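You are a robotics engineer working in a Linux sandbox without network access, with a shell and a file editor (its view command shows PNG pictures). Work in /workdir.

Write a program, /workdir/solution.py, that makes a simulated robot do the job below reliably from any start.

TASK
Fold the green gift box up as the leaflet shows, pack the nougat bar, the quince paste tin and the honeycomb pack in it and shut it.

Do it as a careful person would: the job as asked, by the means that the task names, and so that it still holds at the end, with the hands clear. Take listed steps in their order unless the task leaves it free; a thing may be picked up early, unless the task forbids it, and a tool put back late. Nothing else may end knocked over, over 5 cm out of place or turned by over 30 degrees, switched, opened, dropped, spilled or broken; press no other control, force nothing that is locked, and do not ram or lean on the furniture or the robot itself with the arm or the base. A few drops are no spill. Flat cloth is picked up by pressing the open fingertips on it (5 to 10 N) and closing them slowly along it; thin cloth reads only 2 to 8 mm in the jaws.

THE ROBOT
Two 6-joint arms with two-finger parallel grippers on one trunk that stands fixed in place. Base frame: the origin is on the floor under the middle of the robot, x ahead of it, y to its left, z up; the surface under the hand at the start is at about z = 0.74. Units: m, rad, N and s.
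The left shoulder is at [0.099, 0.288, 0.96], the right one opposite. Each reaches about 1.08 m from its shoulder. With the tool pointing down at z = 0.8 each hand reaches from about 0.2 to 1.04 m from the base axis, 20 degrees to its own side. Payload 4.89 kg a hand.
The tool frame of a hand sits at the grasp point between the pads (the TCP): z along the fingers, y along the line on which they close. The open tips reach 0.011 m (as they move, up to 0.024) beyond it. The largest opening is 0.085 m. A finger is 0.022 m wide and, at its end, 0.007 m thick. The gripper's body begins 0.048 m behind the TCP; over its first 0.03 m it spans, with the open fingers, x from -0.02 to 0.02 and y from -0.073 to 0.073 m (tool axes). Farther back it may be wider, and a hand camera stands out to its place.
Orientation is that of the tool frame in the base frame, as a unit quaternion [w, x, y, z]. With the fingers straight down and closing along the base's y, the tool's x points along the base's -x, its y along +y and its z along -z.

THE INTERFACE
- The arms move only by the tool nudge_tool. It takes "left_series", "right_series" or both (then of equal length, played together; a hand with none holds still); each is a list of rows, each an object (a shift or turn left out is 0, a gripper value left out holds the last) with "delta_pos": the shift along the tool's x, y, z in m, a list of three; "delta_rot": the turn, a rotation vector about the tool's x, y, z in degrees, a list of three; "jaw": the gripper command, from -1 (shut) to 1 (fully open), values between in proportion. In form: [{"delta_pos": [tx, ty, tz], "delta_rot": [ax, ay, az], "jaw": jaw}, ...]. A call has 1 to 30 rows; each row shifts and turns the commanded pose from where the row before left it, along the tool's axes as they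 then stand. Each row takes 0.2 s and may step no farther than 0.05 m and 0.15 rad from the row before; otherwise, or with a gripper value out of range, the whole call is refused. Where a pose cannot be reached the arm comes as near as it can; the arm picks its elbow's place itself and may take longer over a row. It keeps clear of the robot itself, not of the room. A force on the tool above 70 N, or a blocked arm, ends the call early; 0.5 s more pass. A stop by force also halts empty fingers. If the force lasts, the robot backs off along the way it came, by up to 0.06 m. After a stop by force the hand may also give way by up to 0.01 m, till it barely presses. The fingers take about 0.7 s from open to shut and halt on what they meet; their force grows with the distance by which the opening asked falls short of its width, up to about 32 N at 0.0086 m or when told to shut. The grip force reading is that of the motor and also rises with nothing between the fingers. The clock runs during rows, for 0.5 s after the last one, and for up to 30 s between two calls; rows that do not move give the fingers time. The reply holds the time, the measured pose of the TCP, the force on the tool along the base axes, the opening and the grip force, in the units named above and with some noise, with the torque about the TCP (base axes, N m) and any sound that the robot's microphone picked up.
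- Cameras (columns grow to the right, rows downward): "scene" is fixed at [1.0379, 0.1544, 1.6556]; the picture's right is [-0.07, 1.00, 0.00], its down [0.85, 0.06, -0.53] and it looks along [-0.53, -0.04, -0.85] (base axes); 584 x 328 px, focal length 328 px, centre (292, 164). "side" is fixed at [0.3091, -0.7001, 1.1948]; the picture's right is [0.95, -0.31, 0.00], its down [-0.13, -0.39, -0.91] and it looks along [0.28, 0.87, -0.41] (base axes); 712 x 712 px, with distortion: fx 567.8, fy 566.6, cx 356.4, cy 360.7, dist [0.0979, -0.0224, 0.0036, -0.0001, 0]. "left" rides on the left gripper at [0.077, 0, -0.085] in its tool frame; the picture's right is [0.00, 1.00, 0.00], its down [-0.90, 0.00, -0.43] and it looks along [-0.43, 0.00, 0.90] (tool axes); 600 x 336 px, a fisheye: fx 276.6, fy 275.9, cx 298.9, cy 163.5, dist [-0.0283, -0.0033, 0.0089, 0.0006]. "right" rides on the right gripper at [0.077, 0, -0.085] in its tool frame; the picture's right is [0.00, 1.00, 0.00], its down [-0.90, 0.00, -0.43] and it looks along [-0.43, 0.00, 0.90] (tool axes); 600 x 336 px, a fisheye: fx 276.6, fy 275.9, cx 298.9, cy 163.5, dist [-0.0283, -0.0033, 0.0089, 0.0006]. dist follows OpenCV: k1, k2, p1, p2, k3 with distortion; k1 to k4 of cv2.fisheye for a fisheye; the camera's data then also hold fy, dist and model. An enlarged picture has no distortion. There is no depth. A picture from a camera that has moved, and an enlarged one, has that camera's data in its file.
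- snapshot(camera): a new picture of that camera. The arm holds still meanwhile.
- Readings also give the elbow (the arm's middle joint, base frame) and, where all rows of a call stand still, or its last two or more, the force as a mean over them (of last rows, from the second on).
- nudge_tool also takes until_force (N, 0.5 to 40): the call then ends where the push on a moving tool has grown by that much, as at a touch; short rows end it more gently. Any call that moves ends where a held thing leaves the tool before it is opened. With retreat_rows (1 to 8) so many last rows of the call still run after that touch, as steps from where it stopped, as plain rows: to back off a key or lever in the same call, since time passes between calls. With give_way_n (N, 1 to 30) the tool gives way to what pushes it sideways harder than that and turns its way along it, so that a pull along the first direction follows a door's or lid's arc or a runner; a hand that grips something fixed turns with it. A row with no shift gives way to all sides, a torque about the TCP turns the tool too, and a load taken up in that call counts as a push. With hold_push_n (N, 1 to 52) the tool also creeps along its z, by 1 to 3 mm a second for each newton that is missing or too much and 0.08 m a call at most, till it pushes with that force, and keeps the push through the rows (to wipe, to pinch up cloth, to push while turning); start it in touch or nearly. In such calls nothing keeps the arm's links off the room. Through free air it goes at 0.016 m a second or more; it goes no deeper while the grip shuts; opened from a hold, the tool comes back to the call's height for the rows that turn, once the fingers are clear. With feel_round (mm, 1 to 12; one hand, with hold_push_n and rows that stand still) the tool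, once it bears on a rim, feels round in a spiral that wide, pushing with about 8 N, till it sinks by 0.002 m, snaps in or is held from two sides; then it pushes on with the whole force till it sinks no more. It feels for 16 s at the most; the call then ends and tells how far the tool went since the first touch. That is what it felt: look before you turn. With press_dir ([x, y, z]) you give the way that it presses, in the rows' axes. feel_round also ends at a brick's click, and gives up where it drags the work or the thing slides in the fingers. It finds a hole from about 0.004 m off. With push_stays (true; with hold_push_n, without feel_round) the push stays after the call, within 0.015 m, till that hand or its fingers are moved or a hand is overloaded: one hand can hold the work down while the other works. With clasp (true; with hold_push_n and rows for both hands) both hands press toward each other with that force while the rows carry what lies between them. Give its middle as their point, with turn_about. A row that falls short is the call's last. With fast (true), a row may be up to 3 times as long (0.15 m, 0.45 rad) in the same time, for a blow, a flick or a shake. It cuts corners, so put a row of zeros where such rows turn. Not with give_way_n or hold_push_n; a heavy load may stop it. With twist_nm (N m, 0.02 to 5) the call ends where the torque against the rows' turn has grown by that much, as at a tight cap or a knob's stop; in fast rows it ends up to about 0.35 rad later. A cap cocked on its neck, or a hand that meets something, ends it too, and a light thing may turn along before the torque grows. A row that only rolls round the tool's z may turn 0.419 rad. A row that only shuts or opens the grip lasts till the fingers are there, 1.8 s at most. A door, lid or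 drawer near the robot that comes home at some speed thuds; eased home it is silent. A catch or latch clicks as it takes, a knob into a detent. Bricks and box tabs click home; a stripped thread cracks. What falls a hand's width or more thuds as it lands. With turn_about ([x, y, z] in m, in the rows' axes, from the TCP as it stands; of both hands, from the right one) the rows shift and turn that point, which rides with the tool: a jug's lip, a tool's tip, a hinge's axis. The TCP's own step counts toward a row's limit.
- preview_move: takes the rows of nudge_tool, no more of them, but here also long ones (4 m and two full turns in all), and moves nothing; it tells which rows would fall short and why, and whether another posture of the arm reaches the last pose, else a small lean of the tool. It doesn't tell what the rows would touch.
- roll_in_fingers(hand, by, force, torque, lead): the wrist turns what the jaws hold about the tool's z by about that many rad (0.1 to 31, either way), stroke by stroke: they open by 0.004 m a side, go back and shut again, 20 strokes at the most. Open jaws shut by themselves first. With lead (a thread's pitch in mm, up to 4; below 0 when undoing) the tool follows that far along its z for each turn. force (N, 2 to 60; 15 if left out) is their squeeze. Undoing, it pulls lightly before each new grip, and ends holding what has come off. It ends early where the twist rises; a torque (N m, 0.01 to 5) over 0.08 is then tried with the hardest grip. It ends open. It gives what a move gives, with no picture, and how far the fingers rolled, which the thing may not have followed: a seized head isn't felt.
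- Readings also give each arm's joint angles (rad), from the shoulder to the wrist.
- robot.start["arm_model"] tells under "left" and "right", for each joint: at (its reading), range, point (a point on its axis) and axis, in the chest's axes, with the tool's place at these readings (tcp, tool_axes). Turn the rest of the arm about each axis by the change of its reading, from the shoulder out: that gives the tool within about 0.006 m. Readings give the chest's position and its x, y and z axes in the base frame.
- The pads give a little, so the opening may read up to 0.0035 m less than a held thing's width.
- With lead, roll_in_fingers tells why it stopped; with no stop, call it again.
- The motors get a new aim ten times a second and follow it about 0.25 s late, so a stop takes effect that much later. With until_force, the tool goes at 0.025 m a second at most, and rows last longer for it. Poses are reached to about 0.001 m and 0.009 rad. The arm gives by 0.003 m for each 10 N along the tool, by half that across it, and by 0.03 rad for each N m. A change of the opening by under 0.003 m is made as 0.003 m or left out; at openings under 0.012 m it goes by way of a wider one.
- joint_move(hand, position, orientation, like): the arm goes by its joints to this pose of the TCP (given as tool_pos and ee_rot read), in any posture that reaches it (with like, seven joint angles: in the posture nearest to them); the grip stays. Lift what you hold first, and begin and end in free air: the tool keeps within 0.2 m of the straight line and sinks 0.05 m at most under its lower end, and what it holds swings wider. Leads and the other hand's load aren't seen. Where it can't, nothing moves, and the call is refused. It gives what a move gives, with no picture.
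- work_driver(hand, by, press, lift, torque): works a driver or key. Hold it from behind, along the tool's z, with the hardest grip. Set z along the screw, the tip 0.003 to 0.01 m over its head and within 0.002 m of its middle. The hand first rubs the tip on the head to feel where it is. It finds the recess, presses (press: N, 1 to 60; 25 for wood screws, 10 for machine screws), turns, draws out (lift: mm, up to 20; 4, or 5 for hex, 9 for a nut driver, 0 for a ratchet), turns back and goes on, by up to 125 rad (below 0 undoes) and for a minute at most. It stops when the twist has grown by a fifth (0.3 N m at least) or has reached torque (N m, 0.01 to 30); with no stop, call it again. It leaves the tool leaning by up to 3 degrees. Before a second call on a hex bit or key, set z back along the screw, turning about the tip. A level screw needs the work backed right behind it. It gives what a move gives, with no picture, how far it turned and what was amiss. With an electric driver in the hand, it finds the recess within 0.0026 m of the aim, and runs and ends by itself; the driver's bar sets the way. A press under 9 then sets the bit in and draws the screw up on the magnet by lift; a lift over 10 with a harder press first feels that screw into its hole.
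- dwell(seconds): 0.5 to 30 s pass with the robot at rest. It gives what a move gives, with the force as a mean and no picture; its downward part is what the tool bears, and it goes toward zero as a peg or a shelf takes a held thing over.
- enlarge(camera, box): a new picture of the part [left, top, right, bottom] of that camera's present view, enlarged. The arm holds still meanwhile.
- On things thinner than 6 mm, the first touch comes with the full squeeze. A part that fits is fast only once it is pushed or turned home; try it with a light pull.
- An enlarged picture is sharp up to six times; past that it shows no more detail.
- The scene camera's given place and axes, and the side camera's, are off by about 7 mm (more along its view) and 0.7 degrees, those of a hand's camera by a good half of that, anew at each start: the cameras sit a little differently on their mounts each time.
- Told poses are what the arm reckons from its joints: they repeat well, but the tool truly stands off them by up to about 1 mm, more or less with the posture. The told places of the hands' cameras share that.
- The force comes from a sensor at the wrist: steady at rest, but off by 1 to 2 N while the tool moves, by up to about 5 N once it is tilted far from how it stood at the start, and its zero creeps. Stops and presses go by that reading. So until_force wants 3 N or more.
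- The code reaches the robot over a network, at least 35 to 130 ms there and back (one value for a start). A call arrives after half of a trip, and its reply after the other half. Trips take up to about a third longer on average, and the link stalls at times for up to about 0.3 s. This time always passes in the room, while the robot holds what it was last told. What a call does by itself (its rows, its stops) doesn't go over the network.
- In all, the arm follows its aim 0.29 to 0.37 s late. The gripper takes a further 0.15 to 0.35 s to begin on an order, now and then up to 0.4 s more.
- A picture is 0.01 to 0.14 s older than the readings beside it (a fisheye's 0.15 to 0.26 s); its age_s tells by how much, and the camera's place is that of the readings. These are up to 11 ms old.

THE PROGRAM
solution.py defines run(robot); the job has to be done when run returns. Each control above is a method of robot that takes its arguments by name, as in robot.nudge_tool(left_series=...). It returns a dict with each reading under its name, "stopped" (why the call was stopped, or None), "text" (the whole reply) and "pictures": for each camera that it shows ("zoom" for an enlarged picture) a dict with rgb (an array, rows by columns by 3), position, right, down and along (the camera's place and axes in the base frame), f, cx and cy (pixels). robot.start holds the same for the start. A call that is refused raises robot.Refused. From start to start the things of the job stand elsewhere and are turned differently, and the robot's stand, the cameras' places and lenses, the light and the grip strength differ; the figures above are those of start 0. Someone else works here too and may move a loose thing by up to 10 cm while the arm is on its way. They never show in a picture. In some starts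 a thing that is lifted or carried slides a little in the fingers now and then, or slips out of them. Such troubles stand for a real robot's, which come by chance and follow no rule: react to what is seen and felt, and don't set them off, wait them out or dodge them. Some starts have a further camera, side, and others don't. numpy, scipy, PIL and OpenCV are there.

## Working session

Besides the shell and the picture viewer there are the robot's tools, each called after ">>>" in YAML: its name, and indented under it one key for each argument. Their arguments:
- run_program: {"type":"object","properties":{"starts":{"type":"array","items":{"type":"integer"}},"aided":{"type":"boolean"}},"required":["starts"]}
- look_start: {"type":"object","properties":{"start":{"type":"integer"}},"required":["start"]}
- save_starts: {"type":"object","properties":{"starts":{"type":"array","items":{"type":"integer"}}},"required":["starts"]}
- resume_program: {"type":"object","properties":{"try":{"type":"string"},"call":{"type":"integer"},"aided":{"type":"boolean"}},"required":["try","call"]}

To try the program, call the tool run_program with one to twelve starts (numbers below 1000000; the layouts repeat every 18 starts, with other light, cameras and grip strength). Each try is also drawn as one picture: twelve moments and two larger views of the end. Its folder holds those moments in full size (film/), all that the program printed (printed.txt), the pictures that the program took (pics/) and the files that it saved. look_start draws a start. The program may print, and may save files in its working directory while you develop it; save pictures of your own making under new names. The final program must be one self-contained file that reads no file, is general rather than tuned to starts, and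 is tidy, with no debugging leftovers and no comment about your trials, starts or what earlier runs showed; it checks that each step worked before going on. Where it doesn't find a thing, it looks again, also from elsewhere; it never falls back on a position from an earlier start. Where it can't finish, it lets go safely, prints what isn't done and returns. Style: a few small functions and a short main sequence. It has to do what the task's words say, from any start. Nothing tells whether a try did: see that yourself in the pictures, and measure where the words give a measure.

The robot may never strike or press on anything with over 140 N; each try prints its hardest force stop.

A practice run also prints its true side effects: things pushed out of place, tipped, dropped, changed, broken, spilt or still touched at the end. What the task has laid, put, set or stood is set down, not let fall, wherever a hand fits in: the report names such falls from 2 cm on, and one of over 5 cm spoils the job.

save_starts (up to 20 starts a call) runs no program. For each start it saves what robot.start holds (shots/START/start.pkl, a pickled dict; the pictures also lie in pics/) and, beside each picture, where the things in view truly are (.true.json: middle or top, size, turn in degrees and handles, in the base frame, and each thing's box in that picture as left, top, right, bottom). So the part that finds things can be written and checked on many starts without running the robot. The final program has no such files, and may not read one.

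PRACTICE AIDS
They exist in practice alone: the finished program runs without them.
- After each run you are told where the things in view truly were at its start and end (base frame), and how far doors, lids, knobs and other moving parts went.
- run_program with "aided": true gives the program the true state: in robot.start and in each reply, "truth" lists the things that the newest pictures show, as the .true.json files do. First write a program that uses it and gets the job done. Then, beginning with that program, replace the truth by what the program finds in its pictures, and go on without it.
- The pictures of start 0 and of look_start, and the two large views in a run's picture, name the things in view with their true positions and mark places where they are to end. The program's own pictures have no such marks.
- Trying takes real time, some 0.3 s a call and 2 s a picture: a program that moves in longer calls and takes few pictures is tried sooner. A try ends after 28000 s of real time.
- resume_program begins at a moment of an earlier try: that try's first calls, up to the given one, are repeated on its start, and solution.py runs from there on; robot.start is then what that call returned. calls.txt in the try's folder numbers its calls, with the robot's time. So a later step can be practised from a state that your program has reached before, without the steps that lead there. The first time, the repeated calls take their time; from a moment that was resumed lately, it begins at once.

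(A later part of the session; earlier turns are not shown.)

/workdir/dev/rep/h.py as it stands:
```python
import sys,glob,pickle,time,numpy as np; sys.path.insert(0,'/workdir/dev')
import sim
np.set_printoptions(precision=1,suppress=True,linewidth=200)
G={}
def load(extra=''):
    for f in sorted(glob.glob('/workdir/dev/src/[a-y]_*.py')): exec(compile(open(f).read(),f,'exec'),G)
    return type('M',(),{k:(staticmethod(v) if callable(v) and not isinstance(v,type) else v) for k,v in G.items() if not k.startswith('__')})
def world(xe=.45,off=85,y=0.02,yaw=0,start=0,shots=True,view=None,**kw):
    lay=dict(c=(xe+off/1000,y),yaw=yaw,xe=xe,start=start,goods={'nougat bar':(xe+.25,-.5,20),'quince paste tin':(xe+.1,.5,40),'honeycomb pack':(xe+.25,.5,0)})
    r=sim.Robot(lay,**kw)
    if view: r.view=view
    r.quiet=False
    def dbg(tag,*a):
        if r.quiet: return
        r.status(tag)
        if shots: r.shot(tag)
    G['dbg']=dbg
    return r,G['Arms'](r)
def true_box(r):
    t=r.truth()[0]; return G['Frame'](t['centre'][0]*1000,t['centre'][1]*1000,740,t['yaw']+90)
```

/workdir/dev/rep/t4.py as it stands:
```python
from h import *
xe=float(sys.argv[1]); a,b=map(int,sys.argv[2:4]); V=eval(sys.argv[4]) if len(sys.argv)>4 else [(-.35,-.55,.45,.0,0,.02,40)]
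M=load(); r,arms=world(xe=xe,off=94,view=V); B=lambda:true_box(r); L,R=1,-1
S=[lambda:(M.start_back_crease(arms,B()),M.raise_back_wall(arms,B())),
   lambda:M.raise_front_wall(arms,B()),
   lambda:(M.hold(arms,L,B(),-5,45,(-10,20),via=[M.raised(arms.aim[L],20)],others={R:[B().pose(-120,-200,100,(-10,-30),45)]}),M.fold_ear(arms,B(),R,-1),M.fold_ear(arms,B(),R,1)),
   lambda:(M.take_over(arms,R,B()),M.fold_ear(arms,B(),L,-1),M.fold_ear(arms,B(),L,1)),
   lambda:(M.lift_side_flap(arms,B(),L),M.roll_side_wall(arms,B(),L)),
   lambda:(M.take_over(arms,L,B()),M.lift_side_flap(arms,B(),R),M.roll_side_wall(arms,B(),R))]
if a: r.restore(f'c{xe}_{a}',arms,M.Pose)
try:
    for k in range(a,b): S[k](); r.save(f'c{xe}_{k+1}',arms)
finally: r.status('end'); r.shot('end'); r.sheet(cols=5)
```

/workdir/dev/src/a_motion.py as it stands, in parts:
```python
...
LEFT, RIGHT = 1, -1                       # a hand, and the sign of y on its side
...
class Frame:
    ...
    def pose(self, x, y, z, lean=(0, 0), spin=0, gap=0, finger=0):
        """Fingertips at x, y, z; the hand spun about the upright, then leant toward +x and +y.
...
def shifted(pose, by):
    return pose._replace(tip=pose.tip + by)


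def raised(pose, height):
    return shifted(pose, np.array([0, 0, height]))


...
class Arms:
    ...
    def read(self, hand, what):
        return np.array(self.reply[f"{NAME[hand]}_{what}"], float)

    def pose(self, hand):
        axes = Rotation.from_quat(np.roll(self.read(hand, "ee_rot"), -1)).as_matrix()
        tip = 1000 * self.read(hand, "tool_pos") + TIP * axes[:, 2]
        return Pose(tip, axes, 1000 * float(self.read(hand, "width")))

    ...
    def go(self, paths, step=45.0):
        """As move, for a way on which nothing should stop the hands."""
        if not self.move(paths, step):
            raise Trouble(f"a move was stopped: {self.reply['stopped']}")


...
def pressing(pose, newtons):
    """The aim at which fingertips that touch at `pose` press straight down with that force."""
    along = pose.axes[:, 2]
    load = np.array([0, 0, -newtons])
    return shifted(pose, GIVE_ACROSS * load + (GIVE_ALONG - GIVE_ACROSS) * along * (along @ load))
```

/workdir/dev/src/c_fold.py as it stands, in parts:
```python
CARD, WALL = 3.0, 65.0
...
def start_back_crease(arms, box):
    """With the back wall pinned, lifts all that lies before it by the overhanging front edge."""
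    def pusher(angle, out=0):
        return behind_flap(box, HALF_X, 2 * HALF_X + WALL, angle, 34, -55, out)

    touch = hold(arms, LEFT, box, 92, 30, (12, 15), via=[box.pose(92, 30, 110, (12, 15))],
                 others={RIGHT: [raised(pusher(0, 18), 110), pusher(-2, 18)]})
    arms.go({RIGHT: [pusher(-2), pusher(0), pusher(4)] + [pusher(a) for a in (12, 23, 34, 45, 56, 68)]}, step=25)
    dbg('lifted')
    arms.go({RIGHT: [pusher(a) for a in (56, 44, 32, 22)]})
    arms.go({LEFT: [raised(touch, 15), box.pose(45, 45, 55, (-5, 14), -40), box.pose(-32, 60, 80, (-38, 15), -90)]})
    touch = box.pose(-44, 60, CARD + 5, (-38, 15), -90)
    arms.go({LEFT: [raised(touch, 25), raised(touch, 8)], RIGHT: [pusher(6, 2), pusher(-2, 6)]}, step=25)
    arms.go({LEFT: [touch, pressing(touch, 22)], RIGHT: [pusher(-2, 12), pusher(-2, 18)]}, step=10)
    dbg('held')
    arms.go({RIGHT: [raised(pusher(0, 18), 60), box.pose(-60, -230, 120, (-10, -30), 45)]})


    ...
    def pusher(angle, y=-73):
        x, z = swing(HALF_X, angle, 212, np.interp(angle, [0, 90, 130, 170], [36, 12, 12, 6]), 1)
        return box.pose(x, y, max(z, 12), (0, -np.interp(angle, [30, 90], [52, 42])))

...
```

```bash
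cd /workdir; cat dev/sim.py
```

```text
"""Local replica: floating compliant 2F-85 grippers + creased blank."""
import mujoco, numpy as np, pickle, json, cv2, copy
from scipy.spatial.transform import Rotation as Rot
TZ=0.74
def q2R(q): return Rot.from_quat([q[1],q[2],q[3],q[0]]).as_matrix()
def R2q(R): x,y,z,w=Rot.from_matrix(R).as_quat(); return np.array([w,x,y,z])
def S(*v): return ' '.join('%.6g'%x for x in np.ravel(v))
def mm(*v): return S(np.ravel(v)/1000)
def rect(x0,x1,y0,y1): return [(x0,y0),(x1,y0),(x1,y1),(x0,y1)]
def panels():
    P=[('box',None,None,None,rect(-66.5,66.5,-108.3,108.3),0)]
    P.append(('front wall','box',(-66.5,0),(0,1,0),rect(-130.5,-66.5,-105,105),210))
    P.append(('back wall','box',(66.5,0),(0,-1,0),rect(66.5,131.5,-105,105),210))
    P.append(('lid','back wall',(131.5,0),(0,-1,0),rect(131.5,261.3,-97.4,97.4),195))
    arc=[(297.5+22*np.sin(a),70+22*np.cos(a)) for a in np.linspace(0,np.pi/2,4)]
    P.append(('tuck flap','lid',(261.3,0),(0,-1,0),[(261.3,92)]+arc+[(x,-y) for x,y in arc[::-1]]+[(261.3,-92)],184))
    for n,s in(('left',1),('right',-1)):
        f=lambda L,sx=1:[(sx*x,s*y) for x,y in L]
        ear=[(69.95,105),(130,105),(126,141),(113,166.5),(72,166.5),(69.95,163.5)]
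        P.append((n+' front ear','front wall',(-100,s*105),(s,0,0),f(ear,-1),61))
        P.append((n+' back ear','back wall',(100,s*105),(s,0,0),f(ear),61))
        P.append((n+' outer wall','box',(0,s*108.3),(s,0,0),f(rect(-68,68,108.3,173.3)),136))
        P.append((n+' wall top',n+' outer wall',(0,s*173.3),(s,0,0),f(rect(-64,64,173.3,180.1)),142))
        P.append((n+' inner wall',n+' wall top',(0,s*180.1),(s,0,0),f([(-64,180.1),(64,180.1),(61,243.0),(-61,243.0)]),128))
        P.append((n+' lid wing','lid',(195,s*97.4),(s,0,0),f([(134,97.4),(136,108),(143,120),(160,137),(200,152.5),(235,152.5),(255,97.4)]),121))
    return P
PAN=panels()
GOODS={'nougat bar':((150,52,18),'.7 .1 .12',0.15),'quince paste tin':((95,55,18),'.85 .7 .15',0.11),'honeycomb pack':((85,55,18),'.9 .9 .88',0.09)}
def box_xml(c,yaw,mu):
    meshes=[]
    def body(name):
        n,par,piv,ax,poly,L=[p for p in PAN if p[0]==name][0]; poly=np.array(poly,float)
        o=np.array(piv if piv else (0,0),float)
        pp=[p for p in PAN if p[0]==par]; po=np.array(pp[0][2] if pp and pp[0][2] else (0,0),float)
        area=abs(np.sum(poly[:,0]*np.roll(poly[:,1],1)-poly[:,1]*np.roll(poly[:,0],1)))/2e6
        if par is None: x=f'<body name="{n}" pos="{S(c[0],c[1],TZ+.0015)}" euler="0 0 {np.radians(yaw)}"><freejoint name="box"/>'
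        else: x=f'<body name="{n}" pos="{mm(*(o-po),0)}"><joint name="{n}" axis="{S(ax)}" damping="{0.003*L/100}" armature="2e-5" stiffness="1" frictionloss="{0.021*L/210}" solimpfriction=".995 .999 .001" solreffriction=".004 1" range="-1.6 {2.85 if n[-4:]=="wall" and "inner" not in n else 2.7}"/>'
        q=poly-o; col={'box':'.25 .55 .35'}.get(n,'.45 .75 .4' if 'ear' in n or 'wing' in n or 'tuck' in n else '.2 .6 .55' if 'inner' in n else '.3 .62 .4')
        a=f'name="{n}" class="card" rgba="{col} 1" mass="{area*0.48}" friction="{mu}"'
        if len(q)==4 and 'inner' not in n: x+=f'<geom {a} type="box" pos="{mm(*q.mean(0),0)}" size="{mm(*np.ptp(q,axis=0)/2,1.5)}"/>'
        else:
            meshes.append(f'<mesh name="{n}" vertex="{mm([[*v,z] for v in q for z in(-1.5,1.5)])}"/>'); x+=f'<geom {a} type="mesh" mesh="{n}"/>'
        return x+''.join(body(p[0]) for p in PAN if p[1]==n)+'</body>'
    return body('box'),''.join(meshes)
def bar(name,a,b,hx,ht):
    a,b=np.array(a,float),np.array(b,float); d=b-a
    return f'<geom name="{name}" class="grip" type="box" pos="{mm(0,*(a+b)/2)}" size="{mm(hx,ht,np.linalg.norm(d)/2)}" euler="{-np.arctan2(d[0],d[1])} 0 0"/>'
def grip_xml(h):
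    def finger(s,q):
        n=f'{h}_{s}'
        return f'''<body quat="{q}" gravcomp="1"><body name="{n}_driver" pos="0 .0306 .0549" gravcomp="1"><joint name="{n}_d" axis="1 0 0" range="0 .9" armature=".005" damping=".1" solimplimit=".95 .99 .001" solreflimit=".005 1"/>{bar(n+'_driver',(0,0),(34,-6),9,7)}
<body name="{n}_coupler" pos="0 .0315 -.0061" gravcomp="1"><joint name="{n}_c" axis="1 0 0" range="-1.57 0" armature=".001" solimplimit=".95 .99 .001" solreflimit=".005 1"/>{bar(n+'_coupler',(0,-3),(6.5,53),9,5.5)}</body></body>
<body name="{n}_spring" pos="0 .0132 .0609" gravcomp="1"><joint name="{n}_s" axis="1 0 0" range="-.2967 .9" armature=".001" stiffness=".05" springref="2.62" damping=".00125"/>{bar(n+'_link',(-3,-3),(40,47.5),19.5,6)}
<body name="{n}_follower" pos="0 .055 .0375" gravcomp="1"><joint name="{n}_f" axis="1 0 0" pos="0 -.018 .0065" range="-.8727 .8727" armature=".001"/>{bar(n+'_knuckle',(4,-3),(-21,9),13.5,6)}
<geom name="{n}_bracket" class="grip" type="mesh" mesh="bracket"/>
<geom name="{n}_pad" class="grip" type="box" size=".0108 .0035 .01875" pos="0 -.022 .03227" rgba=".1 .1 .1 1"/></body></body></body>'''
    b=-0.1393
    return f'''<body name="{h}_car" gravcomp="1"><freejoint name="{h}_car"/><inertial pos="0 0 0" mass="1e5" diaginertia="1e4 1e4 1e4"/>
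<body name="{h}_tool" gravcomp="1"><inertial pos="0 0 0" mass="2" diaginertia=".02 .02 .02"/>
<joint name="{h}_x" type="slide" axis="1 0 0" stiffness="5500" damping="150"/><joint type="slide" axis="0 1 0" stiffness="5500" damping="150"/><joint type="slide" axis="0 0 1" stiffness="2700" damping="110"/>
<joint axis="1 0 0" stiffness="33" damping="1.5"/><joint axis="0 1 0" stiffness="33" damping="1.5"/><joint axis="0 0 1" stiffness="33" damping="1.5"/>
<body gravcomp="1"><geom name="{h}_body" class="grip" type="cylinder" size=".0375 .022" pos="0 0 -.122"/><geom name="{h}_palm" class="grip" type="box" size=".030 .037 .018" pos="0 0 -.082"/>
<geom name="{h}_wrist" class="grip" type="cylinder" size=".042 .075" pos="0 0 -.22" rgba=".6 .62 .66 1"/>
<geom name="{h}_cam" class="grip" type="box" size=".017 .019 .016" pos=".083 0 -.098" euler="0 -.445 0" rgba=".3 .3 .45 1"/><geom name="{h}_stalk" class="grip" type="capsule" size=".008" fromto=".08 0 -.105 .035 0 -.14"/>
<geom name="{h}_back" class="grip" type="box" size=".012 .016 .02" pos="-.051 0 -.095"/></body>
<body pos="0 0 {b}" gravcomp="1">{finger('p','1 0 0 0')}{finger('m','0 0 0 1')}</body></body></body>'''
def build(lay,mu):
    bx,meshes=box_xml(lay['c'],lay['yaw'],mu)
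    pad=[[x,y,z] for x in(-10.8,10.8) for y,z in((-25.5,13.5),(-18.5,13.5),(-18.5,48),(-20.3,51),(-25.5,51))]
    br=[[x,y,z] for x in(-7.5,7.5) for y,z in((-19,45),(-14.5,40),(-12.5,14),(-8,6),(-22,6))]
    g=''.join(f'<body name="{n}" pos="{S(*lay["goods"][n][:2],TZ+.009)}" euler="0 0 {np.radians(lay["goods"][n][2])}"><freejoint/><geom name="{n}" class="card" type="box" size="{mm(np.array(s)/2)}" rgba="{c} 1" mass="{m}" friction=".35"/></body>' for n,(s,c,m) in GOODS.items())
    eq=''.join(f'<connect anchor="0 0 0" body1="{h}_{s}_follower" body2="{h}_{s}_coupler" solimp=".95 .99 .001" solref=".005 1"/>' for h in('left','right') for s in'pm')
    eq+=''.join(f'<joint joint1="{h}_p_d" joint2="{h}_m_d" solimp=".95 .99 .001" solref=".005 1"/>' for h in('left','right'))
    eq+=''.join(f'<connect name="lock_{h}" site1="{h}_tab" site2="{h}_slot" active="false" solref=".01 1" solimp=".99 .999 .001"/>' for h in('left','right'))
    for h,s in(('left',1),('right',-1)):
        bx=bx.replace(f'<geom name="{h} inner wall"',f'<site name="{h}_tab" pos="{mm(0,s*63.4,0)}"/><geom name="{h} inner wall"').replace('<geom name="box"',f'<site name="{h}_slot" pos="{mm(0,s*101.5,1.6)}"/><geom name="box"')
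    xe=lay['xe']
    return f'''<mujoco><compiler angle="radian" autolimits="true"/><option timestep=".001" integrator="implicitfast" cone="elliptic" impratio="10"/>
<default><geom solref=".004 1" solimp=".97 .997 .0005"/><default class="card"><geom contype="1" conaffinity="7"/></default><default class="grip"><geom friction=".6" mass=".02" rgba=".25 .25 .27 1" contype="2" conaffinity="5"/></default></default>
<asset>{meshes}<mesh name="pad" vertex="{mm(pad)}"/><mesh name="bracket" vertex="{mm(br)}"/></asset>
<worldbody><geom name="table" type="box" pos="{xe+.4} 0 {TZ-.015}" size=".4 .7 .015" rgba=".6 .45 .3 1" friction=".35" contype="4" conaffinity="3"/><geom name="floor" type="plane" size="3 3 1" rgba=".75 .75 .75 1" contype="4" conaffinity="3"/>
<geom name="leaflet" type="box" pos="{lay.get("leaf",xe+.6)} 0 {TZ+.125}" size=".003 .22 .135" euler="0 .3 0" rgba=".9 .9 .95 1" contype="4" conaffinity="3"/>
<geom name="stand" type="box" pos=".06 0 .77" size=".11 .55 .03" rgba=".2 .2 .25 1" contype="4" conaffinity="3"/>
{bx}{g}{grip_xml('left').replace('class="grip"','class="grip" contype="10" conaffinity="21"')}{grip_xml('right').replace('class="grip"','class="grip" contype="18" conaffinity="13"')}</worldbody>
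<contact><pair geom1="left_p_pad" geom2="left_m_pad" solref=".004 1" solimp=".99 .999 .0005"/><pair geom1="right_p_pad" geom2="right_m_pad" solref=".004 1" solimp=".99 .999 .0005"/></contact><equality>{eq}</equality><actuator>{''.join(f'<position name="{h}_{s}" joint="{h}_{s}_d" kp="20" kv="1" forcerange="-1.5 1.5"/>' for h in('left','right') for s in 'pm')}</actuator></mujoco>'''
XE=[.35,.49,.41,.43,.46,.39,.54,.41,.40,.40,.51,.51,.53,.55,.49,.45,.40,.39]
def layout(s):
    T={}
    import glob
    for f in glob.glob(f'/workdir/shots/{s}/pics/*.true.json'):
        for t in json.load(open(f))['things']: T[t['name']]=t
    c=T['green gift box']['centre']
    return dict(c=c[:2],yaw=(T['green gift box']['yaw']+270)%360-180,leaf=max(XE[s]+.6,c[0]+.42),xe=XE[s],goods={n:(*T[n]['centre'][:2],T[n]['yaw']) for n in GOODS},start=s)
class Arm:
    def __init__(s,m):
        k=[0,1,3,4,5,6]; s.q0=np.array(m['at'])[k]; s.rng=np.array(m['range'])[k]; s.pt=np.array(m['point'])[k]+[0,0,.96]; s.ax=np.array(m['axis'])[k]
        s.ax/=np.linalg.norm(s.ax,axis=1)[:,None]; s.tcp=np.array(m['tcp'])+[0,0,.96]; s.R0=Rot.from_matrix(np.array(m['tool_axes']).T).as_matrix(); s.q=s.q0.copy()
    def fk(s,q):
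        R=np.eye(3); t=np.zeros(3); pts=[]; axs=[]
        for p,a,d in zip(s.pt,s.ax,q-s.q0):
            pts.append(R@p+t); axs.append(R@a); Q=cv2.Rodrigues(a*d)[0]; t=R@(p-Q@p)+t; R=R@Q
        return R@s.tcp+t,R@s.R0,np.array(pts),np.array(axs)
    def ik(s,p,R,q=None):
        q=(s.q if q is None else q).copy()
        for i in range(25):
            P,Q,pts,axs=s.fk(q); e=np.r_[p-P,cv2.Rodrigues(R@Q.T)[0].ravel()*.3]
            if np.abs(e).max()<2e-4: break
            J=np.vstack([np.cross(axs,P-pts).T,axs.T*.3]); dq=J.T@np.linalg.solve(J@J.T+1e-4*np.eye(6),e)
            q=np.clip(q+dq*min(1,.3/np.abs(dq).max()),s.rng[:,0],s.rng[:,1])
        return q,np.linalg.norm(e)
    def caps(s,q):
        P,R,p,a=s.fk(q); w3=P-R[:,2]*.242; sh=p[0]+a[1]*((p[1]-p[0])@a[1])*-1
        return [('upper',sh,p[2]+(sh-p[0]),.055),('fore',p[2],p[3],.045),('w1',p[3],p[4],.05),('w2',p[4],w3,.048),('w3',w3+R[:,2]*-.02,P-R[:,2]*.10,.043)]
def segd(a,b,c,d):
    t=np.linspace(0,1,9)[:,None]; A=a+(b-a)*t; u=d-c; k=np.clip((A-c)@u/(u@u),0,1)[:,None]
    return np.linalg.norm(A-c-k*u,axis=1).min()
class Refused(Exception): pass
H=('left','right')
class Robot:
    Refused=Refused
    def __init__(s,lay,mu=.35,scale=1.,back=1.,noise=0.,seed=0):
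        s.lay=lay; s.m=m=mujoco.MjModel.from_xml_string(build(lay,mu)); s.d=d=mujoco.MjData(m); s.rng=np.random.default_rng(seed); s.noise=noise
        st=pickle.load(open(f'/workdir/shots/{lay["start"]}/start.pkl','rb')); s.arm={h:Arm(st['arm_model'][h]) for h in H}; s.st={k:st[k] for k in('arm_model','chest position','chest axes')}
        s.cmd={h:(np.array(st[h+'_tool_pos']),q2R(st[h+'_ee_rot'])) for h in H}; s.jaw={h:1. for h in H}; s.drv={h:0. for h in H}
        s.hn=[p[0] for p in PAN[1:]]; s.hj=np.array([m.joint(n).id for n in s.hn]); s.hq=m.jnt_qposadr[s.hj]; s.hL=np.array([p[5] for p in PAN[1:]])/210*scale; s.hmax=np.zeros(len(s.hn)); s.back=back; s.ref=np.zeros(len(s.hn))
        s.car={h:(m.joint(h+'_car').qposadr[0],m.joint(h+'_car').dofadr[0]) for h in H}; s.tq={h:m.joint(h+'_x').qposadr[0] for h in H}
        s.aim={h:(s.cmd[h][0].copy(),s.cmd[h][1].copy()) for h in H}
        for h in H: a=s.car[h][0]; d.qpos[a:a+7]=np.r_[s.cmd[h][0],R2q(s.cmd[h][1])]
        s.gn=[m.geom(i).name for i in range(m.ngeom)]; s.touch={}; s.warn={}; s.frames=[]; s.film=None; s.trace=None; s.sounds=[]; s.calls=0; s.npic=0; s.lockF=8.
        s.crease(); s.advance(.1); s.start=s.reply(); s.start.update(s.st)
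    def crease(s):
        th=np.degrees(s.d.qpos[s.hq]); s.hmax=a=np.maximum(s.hmax,th); on=np.clip((a-12)/16,0,1); f=(.39*th+.0005*th*th)*on*s.back
        s.ref=np.maximum(s.ref,f); s.ref+=np.maximum(0,f+.11*th*on-s.ref)*.01/3.6
        T=np.interp(a,[0,14,30,180],[.309,.309,.225,.215])*s.hL; span=np.maximum(a-(.39*a+.0005*a*a)*on*s.back,14*(a<14)+.1)
        k=T/np.radians(span); k=k*np.minimum(1,span/np.maximum(np.abs(th-s.ref),1e-6))
        s.m.jnt_stiffness[s.hj]=k; s.m.qpos_spring[s.hq]=np.radians(s.ref)
        s.d.xfrc_applied[:]=0
        for h in H:
            e=s.m.equality('lock_'+h).id; v=s.d.site(h+'_tab').xpos-s.d.site(h+'_slot').xpos; n=np.linalg.norm(v)
            if not s.d.eq_active[e] and n<.002 and s.d.time>.05: s.d.eq_active[e]=1; s.sounds.append('click')
    def advance(s,T,until=None):
        """aim follows cmd linearly over T"""
        d=s.d; n=max(1,int(round(T/.01))); a0=dict(s.aim)
        vel={h:((s.cmd[h][0]-a0[h][0])/(n*.01),cv2.Rodrigues(a0[h][1].T@s.cmd[h][1])[0].ravel()/(n*.01)) for h in H}
        qs={h:R2q(a0[h][1]) for h in H}; stop=None
        for i in range(n):
            for j,h in enumerate(H):
                a,b=s.car[h]; q=qs[h].copy(); mujoco.mju_quatIntegrate(q,vel[h][1],i*.01)
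                d.qpos[a:a+3]=a0[h][0]+vel[h][0]*i*.01; d.qpos[a+3:a+7]=q; d.qvel[b:b+3]=vel[h][0]; d.qvel[b+3:b+6]=vel[h][1]
                w=(s.jaw[h]+1)/2*.0853; tgt=.86 if s.jaw[h]<=-.999 else np.arcsin(.0370/.0575)-np.arcsin((w/2-.00565)/.0575)
                now=d.qpos[s.m.joint(h+'_p_d').qposadr[0]]; s.drv[h]=np.clip(s.drv[h]+np.clip(tgt-s.drv[h],-.0115,.0115),now-.25,now+.25); d.ctrl[2*j:2*j+2]=s.drv[h]
            mujoco.mj_step(s.m,d,10); s.crease()
            if i%4==0: s.contacts()
            if s.trace: s.trace()
            if s.film and d.time>=s.film[0]: s.film[0]+=s.film[1]; s.shot()
            if i%2==0:
                for h in H:
                    F=s.force(h,vel[h][0])
                    if np.linalg.norm(F)>70: stop='force'
                    if until and np.linalg.norm(vel[h][0])>1e-5 and -(F-until[1][h])@vel[h][0]/np.linalg.norm(vel[h][0])>until[0]: stop='touch'
                if stop: break
        f=(i+1)*.01
        for h in H: s.aim[h]=(a0[h][0]+vel[h][0]*f,a0[h][1]@cv2.Rodrigues(vel[h][1]*f)[0])
        if stop: s.cmd=dict(s.aim); s.contacts()
        return stop
    def force(s,h,v=None):
        d=s.d; F=np.zeros(3); f=np.zeros(6); own=s.m.body(h+'_car').id; root=s.m.body_rootid[s.m.geom_bodyid]
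        if d.ncon:
            g=d.contact.geom; r=root[g]==own
            for i in np.nonzero(r[:,0]!=r[:,1])[0]:
                mujoco.mj_contactForce(s.m,d,i,f); w=d.contact.frame[i].reshape(3,3).T@f[:3]; F+=w if r[i,1] else -w
        return F
    def contacts(s):
        d=s.d; f=np.zeros(6); acc={}
        for i,(a,b) in enumerate(d.contact.geom):
            A,B=s.gn[a],s.gn[b]
            if '_' not in A: A,B=B,A
            if '_' in A or 'leaflet' in(A,B) or (A in GOODS)!=(B in GOODS) and 'table' not in(A,B):
                mujoco.mj_contactForce(s.m,d,i,f)
                k=(A.replace('_p_','_').replace('_m_','_'),B); acc[k]=acc.get(k,0)+f[0]
        for k,v in acc.items():
            if v>.05 and k[0][:5]!=k[1][:5] or v>.05 and '_' not in k[1]: s.touch[k]=max(s.touch.get(k,0),v)
    def check_arms(s):
        C={}
        for h in H:
            A=s.arm[h]; A.q,e=A.ik(*s.cmd[h]); C[h]=A.caps(A.q)
            if e>.002: s.warn['reach '+h]=(round(e,3),s.cmd[h][0].round(3).tolist(),A.q.round(2).tolist())
            if abs(np.sin(A.q[4]))<.25: s.warn['singular '+h]=A.q.round(2).tolist()
            for n,a,b,r in C[h][1:4]:
                for p in(a,b):
                    if p[2]-r<TZ+.02 and p[0]+r>s.lay['xe'] or p[2]-r<.82 and p[0]-r<.18: s.warn[f'low {h} {n}']=p.round(3).tolist()
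                    if p[0]+r>s.lay['xe']+.52+(p[2]-r-TZ)*.3 and p[2]-r<TZ+.28 and abs(p[1])-r<.25: s.warn[f'leaflet {h} {n}']=p.round(3).tolist()
            for n,a,b,r in C[h][3:]:
                for n2,a2,b2,r2 in C[h][:1+(n=='w3')]:
                    if segd(a,b,a2,b2)-r-r2<.01: s.warn[f'self {h} {n} {n2}']=A.q.round(2).tolist()
        for n,a,b,r in C['left']:
            for n2,a2,b2,r2 in C['right']:
                g=segd(a,b,a2,b2)-r-r2
                if g<.03: s.warn[f'arms {n}-{n2}']=min(round(g,3),s.warn.get(f'arms {n}-{n2}',1))
    def width(s,h):
        f=lambda k:s.d.body(f'{h}_{k}_follower').xpos+s.d.body(f'{h}_{k}_follower').xmat.reshape(3,3)@[0,-.0255,.032]
        return float((f('p')-f('m'))@s.d.body(h+'_tool').xmat.reshape(3,3)[:,1])
    def angles(s): return dict(zip(s.hn,np.degrees(s.d.qpos[s.hq])))
    def truth(s):
        T=[]
        for n in['box']+list(GOODS):
            b=s.d.body(n); R=b.xmat.reshape(3,3); yaw=np.degrees(np.arctan2(R[1,0],R[0,0]))
            T.append(dict(name='green gift box' if n=='box' else n,centre=b.xpos.round(4).tolist(),yaw=round(yaw-90*(n=='box'),1),tilt=round(np.degrees(np.arccos(min(1,R[2,2]))),1)))
        return T+[dict(name='green gift box '+n,now=a) for n,a in s.angles().items()]
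    def reply(s,stop=None):
        r=dict(t=round(s.d.time,2),stopped=stop,text=' '.join(s.sounds),pictures={},truth=s.truth()); s.sounds=[]; s.calls+=1
        for h in H:
            b=s.d.body(h+'_tool'); F=s.force(h)+s.noise*s.rng.normal(size=3)
            r.update({h+'_tool_pos':b.xpos.round(4).tolist(),h+'_ee_rot':b.xquat.round(4).tolist(),h+'_force':F.round(1).tolist(),h+'_mean force':F.round(2).tolist(),h+'_width':round(s.width(h),4),h+'_joint angles':np.insert(s.arm[h].q,2,0).tolist(),h+'_torque':[0,0,0],h+'_gripper_force':0})
        return r
    def nudge_tool(s,left_series=None,right_series=None,until_force=None,fast=False):
        ser={h:v for h,v in zip(H,(left_series,right_series)) if v}; n={len(v) for v in ser.values()}
        if len(n)!=1 or max(n)>30: raise Refused('rows')
        for v in ser.values():
            for r in v:
                dr=np.radians(r.get('delta_rot',[0,0,0])); k=3 if fast else 1
                if np.linalg.norm(r.get('delta_pos',[0]))>.05*k or np.linalg.norm(dr)>(.15*k if np.abs(dr[:2]).max()>1e-6 else .419) or abs(r.get('jaw',0))>1: raise Refused(f'row {r}')
        until=(until_force,{h:s.force(h) for h in H}) if until_force else None; stop=None
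        for i in range(max(n)):
            T=.2
            for h,v in ser.items():
                r=v[i]; p,R=s.cmd[h]; dp=np.array(r.get('delta_pos',[0,0,0.]),float); dr=np.radians(np.array(r.get('delta_rot',[0,0,0.]),float))
                s.cmd[h]=(p+R@dp,R@cv2.Rodrigues(dr)[0])
                if 'jaw' in r:
                    if not dp.any() and not dr.any() and r['jaw']!=s.jaw[h]: T=max(T,.25+abs(r['jaw']-s.jaw[h])*.35)
                    s.jaw[h]=r['jaw']
                if until: T=max(T,np.linalg.norm(dp)/.025)
            s.check_arms(); stop=s.advance(T,until)
            if stop: break
        s.advance(.5); return s.reply(stop)
    def save(s,name,arms,extra=None):
        pickle.dump(dict(qpos=s.d.qpos.copy(),qvel=s.d.qvel.copy(),time=s.d.time,eq=s.d.eq_active.copy(),ctrl=s.d.ctrl.copy(),q={h:s.arm[h].q for h in H},own={k:getattr(s,k) for k in('hmax','ref','cmd','aim','jaw','drv')},aim={h:tuple(p) for h,p in arms.aim.items()},extra=extra),open(f'/tmp/{name}.pkl','wb'))
    def restore(s,name,arms,Pose):
        o=pickle.load(open(f'/tmp/{name}.pkl','rb')); s.d.qpos[:]=o['qpos']; s.d.qvel[:]=o['qvel']; s.d.time=o['time']; s.d.eq_active[:]=o['eq']; s.d.ctrl[:]=o['ctrl']; s.__dict__.update(o['own'])
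        for h in H: s.arm[h].q=o['q'][h]
        mujoco.mj_forward(s.m,s.d); s.crease(); s.advance(.01); arms.aim={h:Pose(*p) for h,p in o['aim'].items()}; arms.reply=s.reply(); return o['extra']
    def dwell(s,seconds): s.advance(seconds); return s.reply()
    def snapshot(s,camera): s.npic+=1; return s.reply()
    def enlarge(s,camera,box): s.npic+=1; return s.reply()
    def render(s,eye,at,W=320,Hh=240,fov=40):
        eye,at=np.array(eye,float),np.array(at,float); z=at-eye; z/=np.linalg.norm(z); x=np.cross(z,[0,0,1] if abs(z[2])<.999 else[1,0,0]); x/=np.linalg.norm(x); y=np.cross(z,x)
        f=W/2/np.tan(np.radians(fov/2)); u,v=np.meshgrid(np.arange(W)-W/2,np.arange(Hh)-Hh/2); V=(u[...,None]*x+v[...,None]*y)/f+z; V/=np.linalg.norm(V,axis=2)[...,None]
        n=W*Hh; g=np.zeros(n,np.int32); dist=np.zeros(n); N=np.zeros(3*n)
        mujoco.mj_multiRay(s.m,s.d,eye,V.ravel(),None,True,s.m.body('world').id-1,g,dist,N,n,10)
        N=N.reshape(-1,3); c=s.m.geom_rgba[g,:3]*(.62+.38*(N@[-.35,.45,.82]))[:,None]; c[g<0]=1
        im=(np.clip(c,0,1)*255).astype(np.uint8).reshape(Hh,W,3); G=g.reshape(Hh,W); D=dist.reshape(Hh,W); e=np.zeros((Hh,W),bool)
        e[1:]|=G[1:]!=G[:-1]; e[:,1:]|=G[:,1:]!=G[:,:-1]; im[e]=(im[e]*.55).astype(np.uint8)
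        return im[:,:,::-1].copy()
    view=[(-.45,-.5,.42)]
    def shot(s,tag=''):
        c=s.d.body('box').xpos+[0,0,.06]
        for v in s.view:
            im=s.render(c+v[:3],c+(v[3:6] if len(v)>3 else(0,0,0)),fov=v[6] if len(v)>6 else 42); cv2.putText(im,f'{s.d.time:.1f} {tag}',(3,12),0,.42,(0,0,200),1); s.frames.append(im)
    def sheet(s,path='/workdir/pics/rep.png',cols=5):
        F=s.frames+[np.zeros_like(s.frames[0])]*(-len(s.frames)%cols)
        cv2.imwrite(path,np.vstack([np.hstack(F[i:i+cols]) for i in range(0,len(F),cols)]))
    def status(s,tag=''):
        ab=lambda n:''.join(w[0] for w in n.split()).upper() if ' ' in n else n; T=s.truth()[0]
        print(f'[{s.d.time:.0f}s] {tag} |',' '.join(f'{ab(n)}={a:.0f}' for n,a in s.angles().items() if abs(a)>.6),'| box',T['centre'],round(T['yaw']+90,1),T['tilt'],*[f'LOCK{h[0]}' for h in H if s.d.eq_active[s.m.equality('lock_'+h).id]])
        if s.touch: print('     touch:',', '.join(f"{a.replace('left','L').replace('right','R')}~{ab(b) if '_' not in b else b} {v:.1f}" for (a,b),v in s.touch.items()))
        if s.warn: print('     WARN',s.warn)
        s.touch={}; s.warn={}
if __name__=='__main__':
    import time
    t=time.time(); r=Robot(layout(0)); print(time.time()-t)
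    for j in(1,0,-.5,-1):
        t=time.time(); o=r.nudge_tool(left_series=[{'jaw':j}]); b=r.d.body('left_p_follower'); tip=b.xpos+b.xmat.reshape(3,3)@[0,-.0255,.051]
        print(j,o['left_width'],o['left_tool_pos'][2]-tip[2],o['t'],time.time()-t)
    t=time.time(); r.view=[(-.45,-.5,.62),(-.3,.35,.25,.15,.35,.28,40)]; r.shot(); print(time.time()-t); r.nudge_tool(left_series=[{'jaw':1}]); r.shot(); r.status(); r.sheet(cols=4)
```

View /workdir/pics/leaf.png

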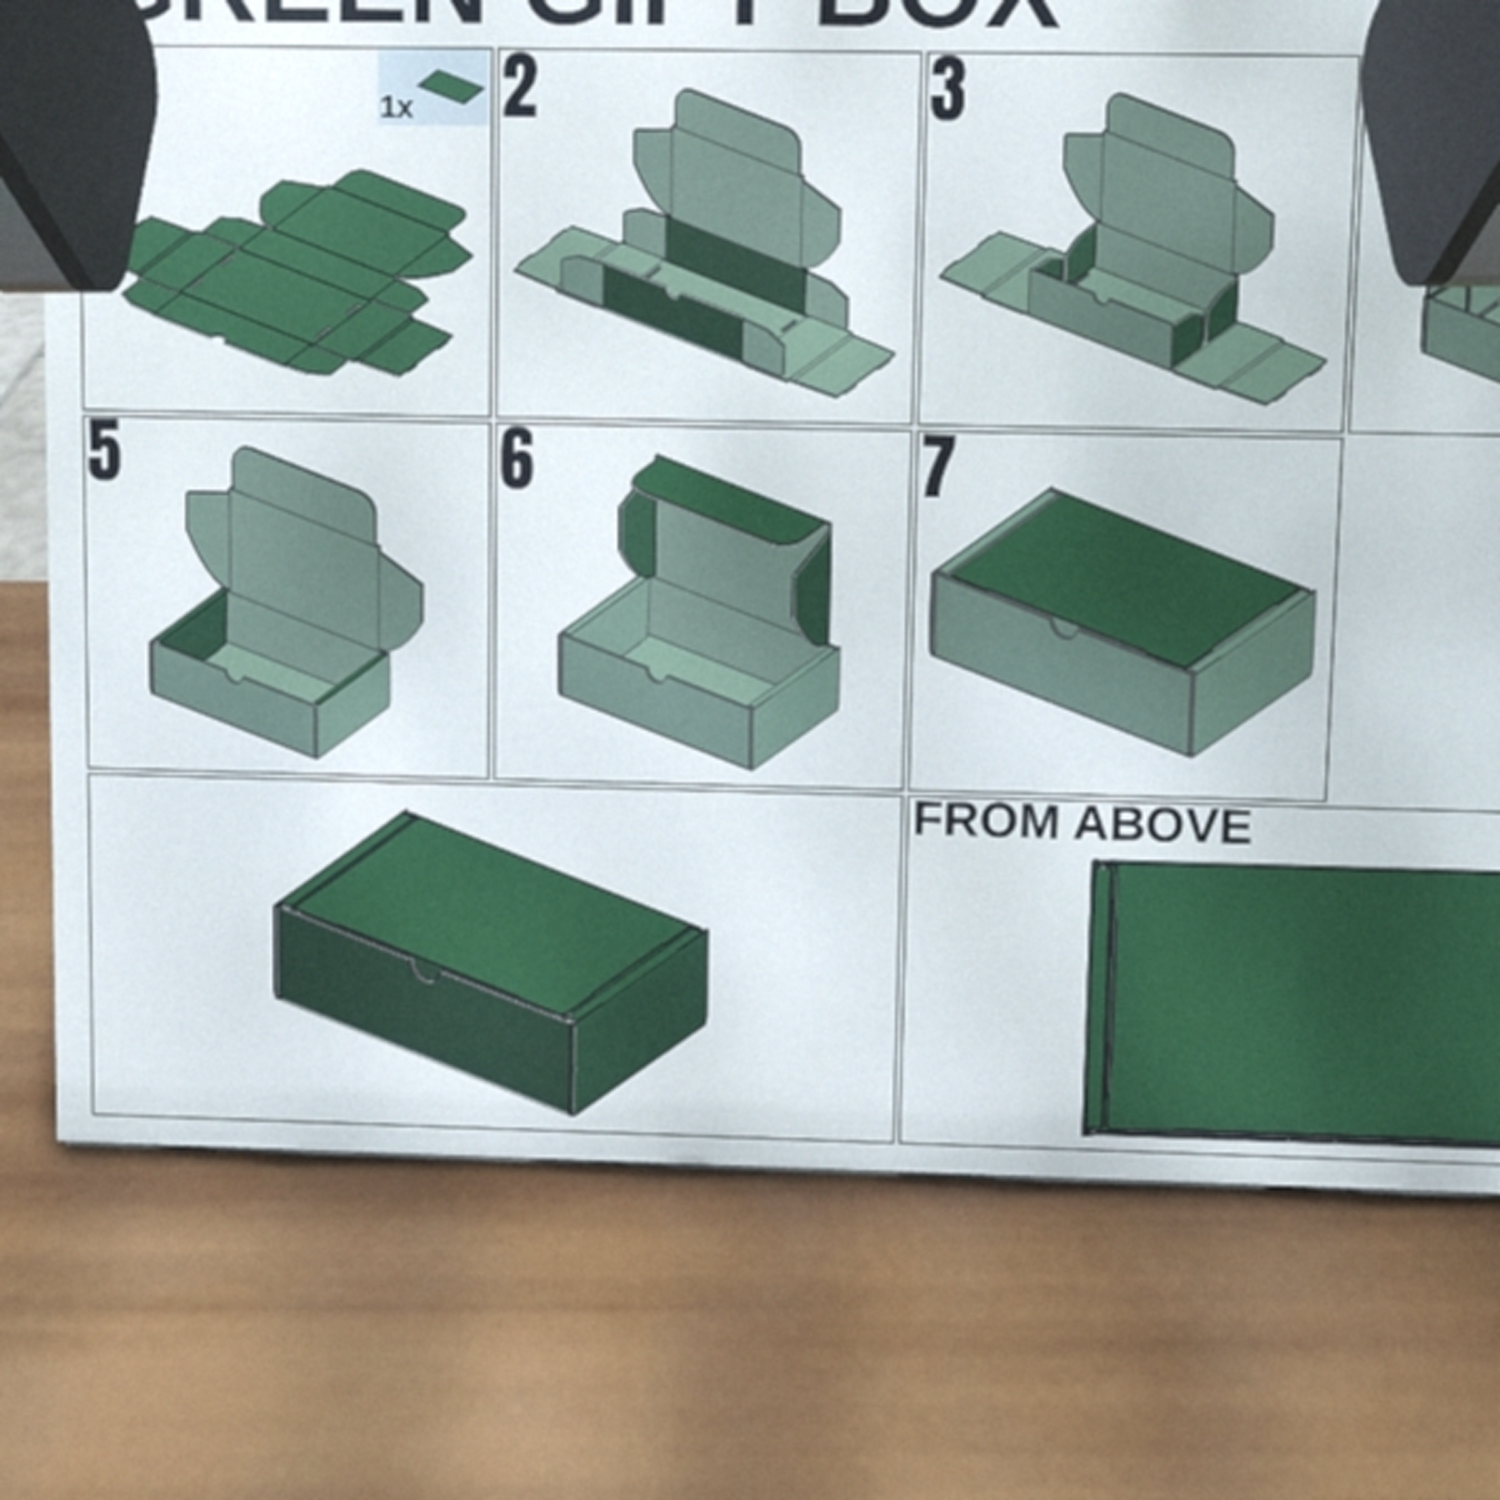

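```bash
cd /workdir; nproc; free -g | head -2; python3 - <<'E'
import re
p='dev/src/c_fold.py'; s=open(p).read()
old=s[s.index("    arms.go({LEFT: [raised(touch, 15), box.pose(45, 45, 55"):s.index("    dbg('held')")]
new='''    arms.go({LEFT: [raised(touch, 15), box.pose(70, 90, 60, (5, 25)), box.pose(5, 155, 75, (0, 35))]})
    touch = box.pose(-8, 155, CARD + 3.5, (0, 35))
    arms.go({LEFT: [shifted(raised(touch, 25), box.axes @ [4, 0, 0]), raised(touch, 8)], RIGHT: [pusher(6, 2), pusher(-2, 6)]}, step=25)
    arms.go({LEFT: [touch, pressing(touch, 26)], RIGHT: [pusher(-2, 12), pusher(-2, 18)]}, step=10)
'''
s=s.replace(old,new); open(p,'w').write(s)
E
cd dev/rep; time python3 t4.py .45 0 2
```

```text
2
               total        used        free      shared  buff/cache   available
Mem:               3           0           3           0           0           3
[8s] lifted | FW=3 BW=67 | box [0.5853, 0.0198, 0.8031] 0.1 67.1
     touch: L_pad~BW 28.6, R_bracket~FW 4.1
[13s] held | BW=25 LWT=1 | box [0.5436, 0.0195, 0.7415] 0.1 0.0
     touch: R_bracket~FW 1.0, L_pad~BW 28.1, L_pad~LOW 27.3
[19s] under | BW=24 LWT=1 | box [0.5431, 0.0181, 0.7415] 0.2 0.0
     touch: L_pad~LOW 28.5
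[27s] over | BW=137 lid=11 TF=2 LBE=-2 LWT=1 RBE=-2 | box [0.5417, 0.018, 0.7415] -0.2 0.0
     touch: L_pad~LOW 30.5, R_coupler~TF 0.9, R_knuckle~TF 0.7, R_bracket~TF 3.3, R_pad~TF 2.2
[30s] released | BW=78 LWT=1 | box [0.5414, 0.018, 0.7415] -0.3 0.0
     touch: R_pad~TF 1.2, L_pad~LOW 27.6
[43s] over | FW=141 BW=76 LFE=-6 RFE=-6 | box [0.5441, 0.0169, 0.7414] 0.6 0.0
     touch: L_pad~LOW 20.3, L_pad~box 30.0, R_bracket~FW 7.0, R_pad~FW 25.2
[45s] released | FW=83 BW=75 | box [0.544, 0.0168, 0.7415] 0.7 0.0
     touch: L_pad~box 28.9, R_pad~FW 16.6
[45s] end | FW=83 BW=75 | box [0.544, 0.0168, 0.7415] 0.7 0.0
real	0m7.695s
user	0m7.638s
sys	0m0.127s
```

```bash
cd /workdir/dev/rep; time python3 t4.py .45 2 4; python3 t4.py .45 4 5 "[(-.4,.12,.12,0,.11,0,42)]"
```

```text
[57s] ear | FW=79 BW=74 RFE=151 | box [0.5444, 0.016, 0.7415] 0.6 0.0
     touch: L_pad~box 28.8, R_link~RFE 1.6, R_knuckle~RFE 1.2, R_pad~RFE 2.6
[59s] released | FW=79 BW=74 RFE=88 | box [0.5444, 0.0161, 0.7415] 0.6 0.0
     touch: L_pad~box 27.2, R_pad~RFE 1.5
[67s] ear | FW=78 BW=76 RFE=87 RBE=151 | box [0.5444, 0.0162, 0.7415] 0.6 0.0
     touch: L_pad~box 27.3, R_knuckle~RBE 5.7, R_pad~RBE 5.0
[70s] released | FW=77 BW=76 RFE=87 RBE=88 | box [0.5444, 0.0162, 0.7415] 0.7 0.0
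     touch: L_pad~box 27.2, R_pad~RBE 1.3
[81s] ear | FW=83 BW=73 LFE=152 RFE=81 RBE=87 | box [0.535, 0.0161, 0.7415] -2.3 0.0
     touch: R_coupler~RFE 2.2, R_pad~box 27.4, L_link~LFE 1.8, L_pad~LFE 2.8
[83s] released | FW=81 BW=73 LFE=90 RFE=81 RBE=86 | box [0.535, 0.0161, 0.7415] -2.3 0.0
     touch: R_pad~box 27.1, L_pad~LFE 1.3
[91s] ear | FW=79 BW=76 LFE=88 LBE=151 RFE=81 RBE=85 | box [0.535, 0.016, 0.7415] -2.3 0.0
     touch: R_pad~box 27.0, L_knuckle~LBE 5.7, L_pad~LBE 4.5
[94s] released | FW=79 BW=75 LFE=88 LBE=88 RFE=81 RBE=85 | box [0.535, 0.016, 0.7415] -2.3 0.0
     touch: R_pad~box 27.1, L_pad~LBE 1.3
[94s] end | FW=79 BW=75 LFE=88 LBE=88 RFE=81 RBE=85 | box [0.535, 0.016, 0.7415] -2.3 0.0
[98s] bite | FW=78 BW=75 LFE=88 LBE=87 RFE=81 RBE=85 | box [0.5348, 0.0145, 0.7415] -2.3 0.0
     touch: R_pad~box 28.1, L_pad~table 15.0, L_pad~LIW 16.0
[100s] lifted | FW=78 BW=75 LFE=87 LBE=87 LWT=10 LIW=51 RFE=81 RBE=85 | box [0.5348, 0.0138, 0.7415] -2.3 0.0
     touch: R_pad~box 26.5, L_pad~LIW 15.6
[104s] rest | FW=78 BW=74 LFE=87 LBE=87 LIW=23 RFE=81 RBE=84 | box [0.5349, 0.014, 0.7415] -2.3 0.0
     touch: R_pad~box 26.9, L_pad~LIW 2.6
[107s] upright | FW=77 BW=74 LFE=87 LBE=86 LOW=69 LWT=6 LIW=38 RFE=81 RBE=84 | box [0.5348, 0.0133, 0.7415] -2.4 0.0
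     touch: R_pad~box 26.9, L_bracket~LIW 15.4, L_pad~LIW 2.1
[108s] bent | FW=77 BW=74 LFE=91 LBE=91 LOW=91 LWT=8 LIW=45 RFE=81 RBE=84 | box [0.5348, 0.0132, 0.7415] -2.3 0.0
     touch: R_pad~box 26.9, L_pad~LIW 2.2
[110s] open | FW=77 BW=74 LFE=91 LBE=91 LOW=91 LWT=8 LIW=45 RFE=81 RBE=84 | box [0.5347, 0.0132, 0.7415] -2.3 0.0
     touch: R_pad~box 27.7, L_pad~LIW 2.9
[112s] down | FW=77 BW=73 LFE=90 LBE=89 LOW=89 LWT=8 LIW=95 RFE=81 RBE=84 | box [0.5346, 0.0132, 0.7414] -2.3 0.0
     touch: R_pad~box 27.5, L_pad~LIW 3.8, L_pad~LOW 5.2
[114s] shut | FW=77 BW=74 LFE=90 LBE=90 LOW=90 LWT=5 LIW=125 RFE=81 RBE=84 | box [0.5347, 0.0135, 0.7414] -2.3 0.0
     touch: R_pad~box 27.5, L_pad~LOW 26.2, L_pad~LIW 36.6, L_pad~LWT 7.2
[115s] pressed | FW=77 BW=75 LFE=90 LBE=90 LOW=90 LWT=7 LIW=127 RFE=81 RBE=84 | box [0.5347, 0.0135, 0.7414] -2.3 0.0
     touch: R_pad~box 27.2, L_pad~LOW 28.3, L_pad~LWT 5.0, L_pad~LIW 39.9
[116s] released | FW=77 BW=75 LFE=90 LBE=88 LOW=69 LWT=2 LIW=75 RFE=81 RBE=84 | box [0.5346, 0.0135, 0.7415] -2.4 0.0
     touch: R_pad~box 28.0, L_pad~LOW 28.2, L_pad~LWT 4.3, L_pad~LIW 40.0
[116s] end | FW=77 BW=75 LFE=90 LBE=88 LOW=69 LWT=2 LIW=75 RFE=81 RBE=84 | box [0.5346, 0.0135, 0.7415] -2.4 0.0
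real	0m8.552s
user	0m8.488s
sys	0m0.069s
```

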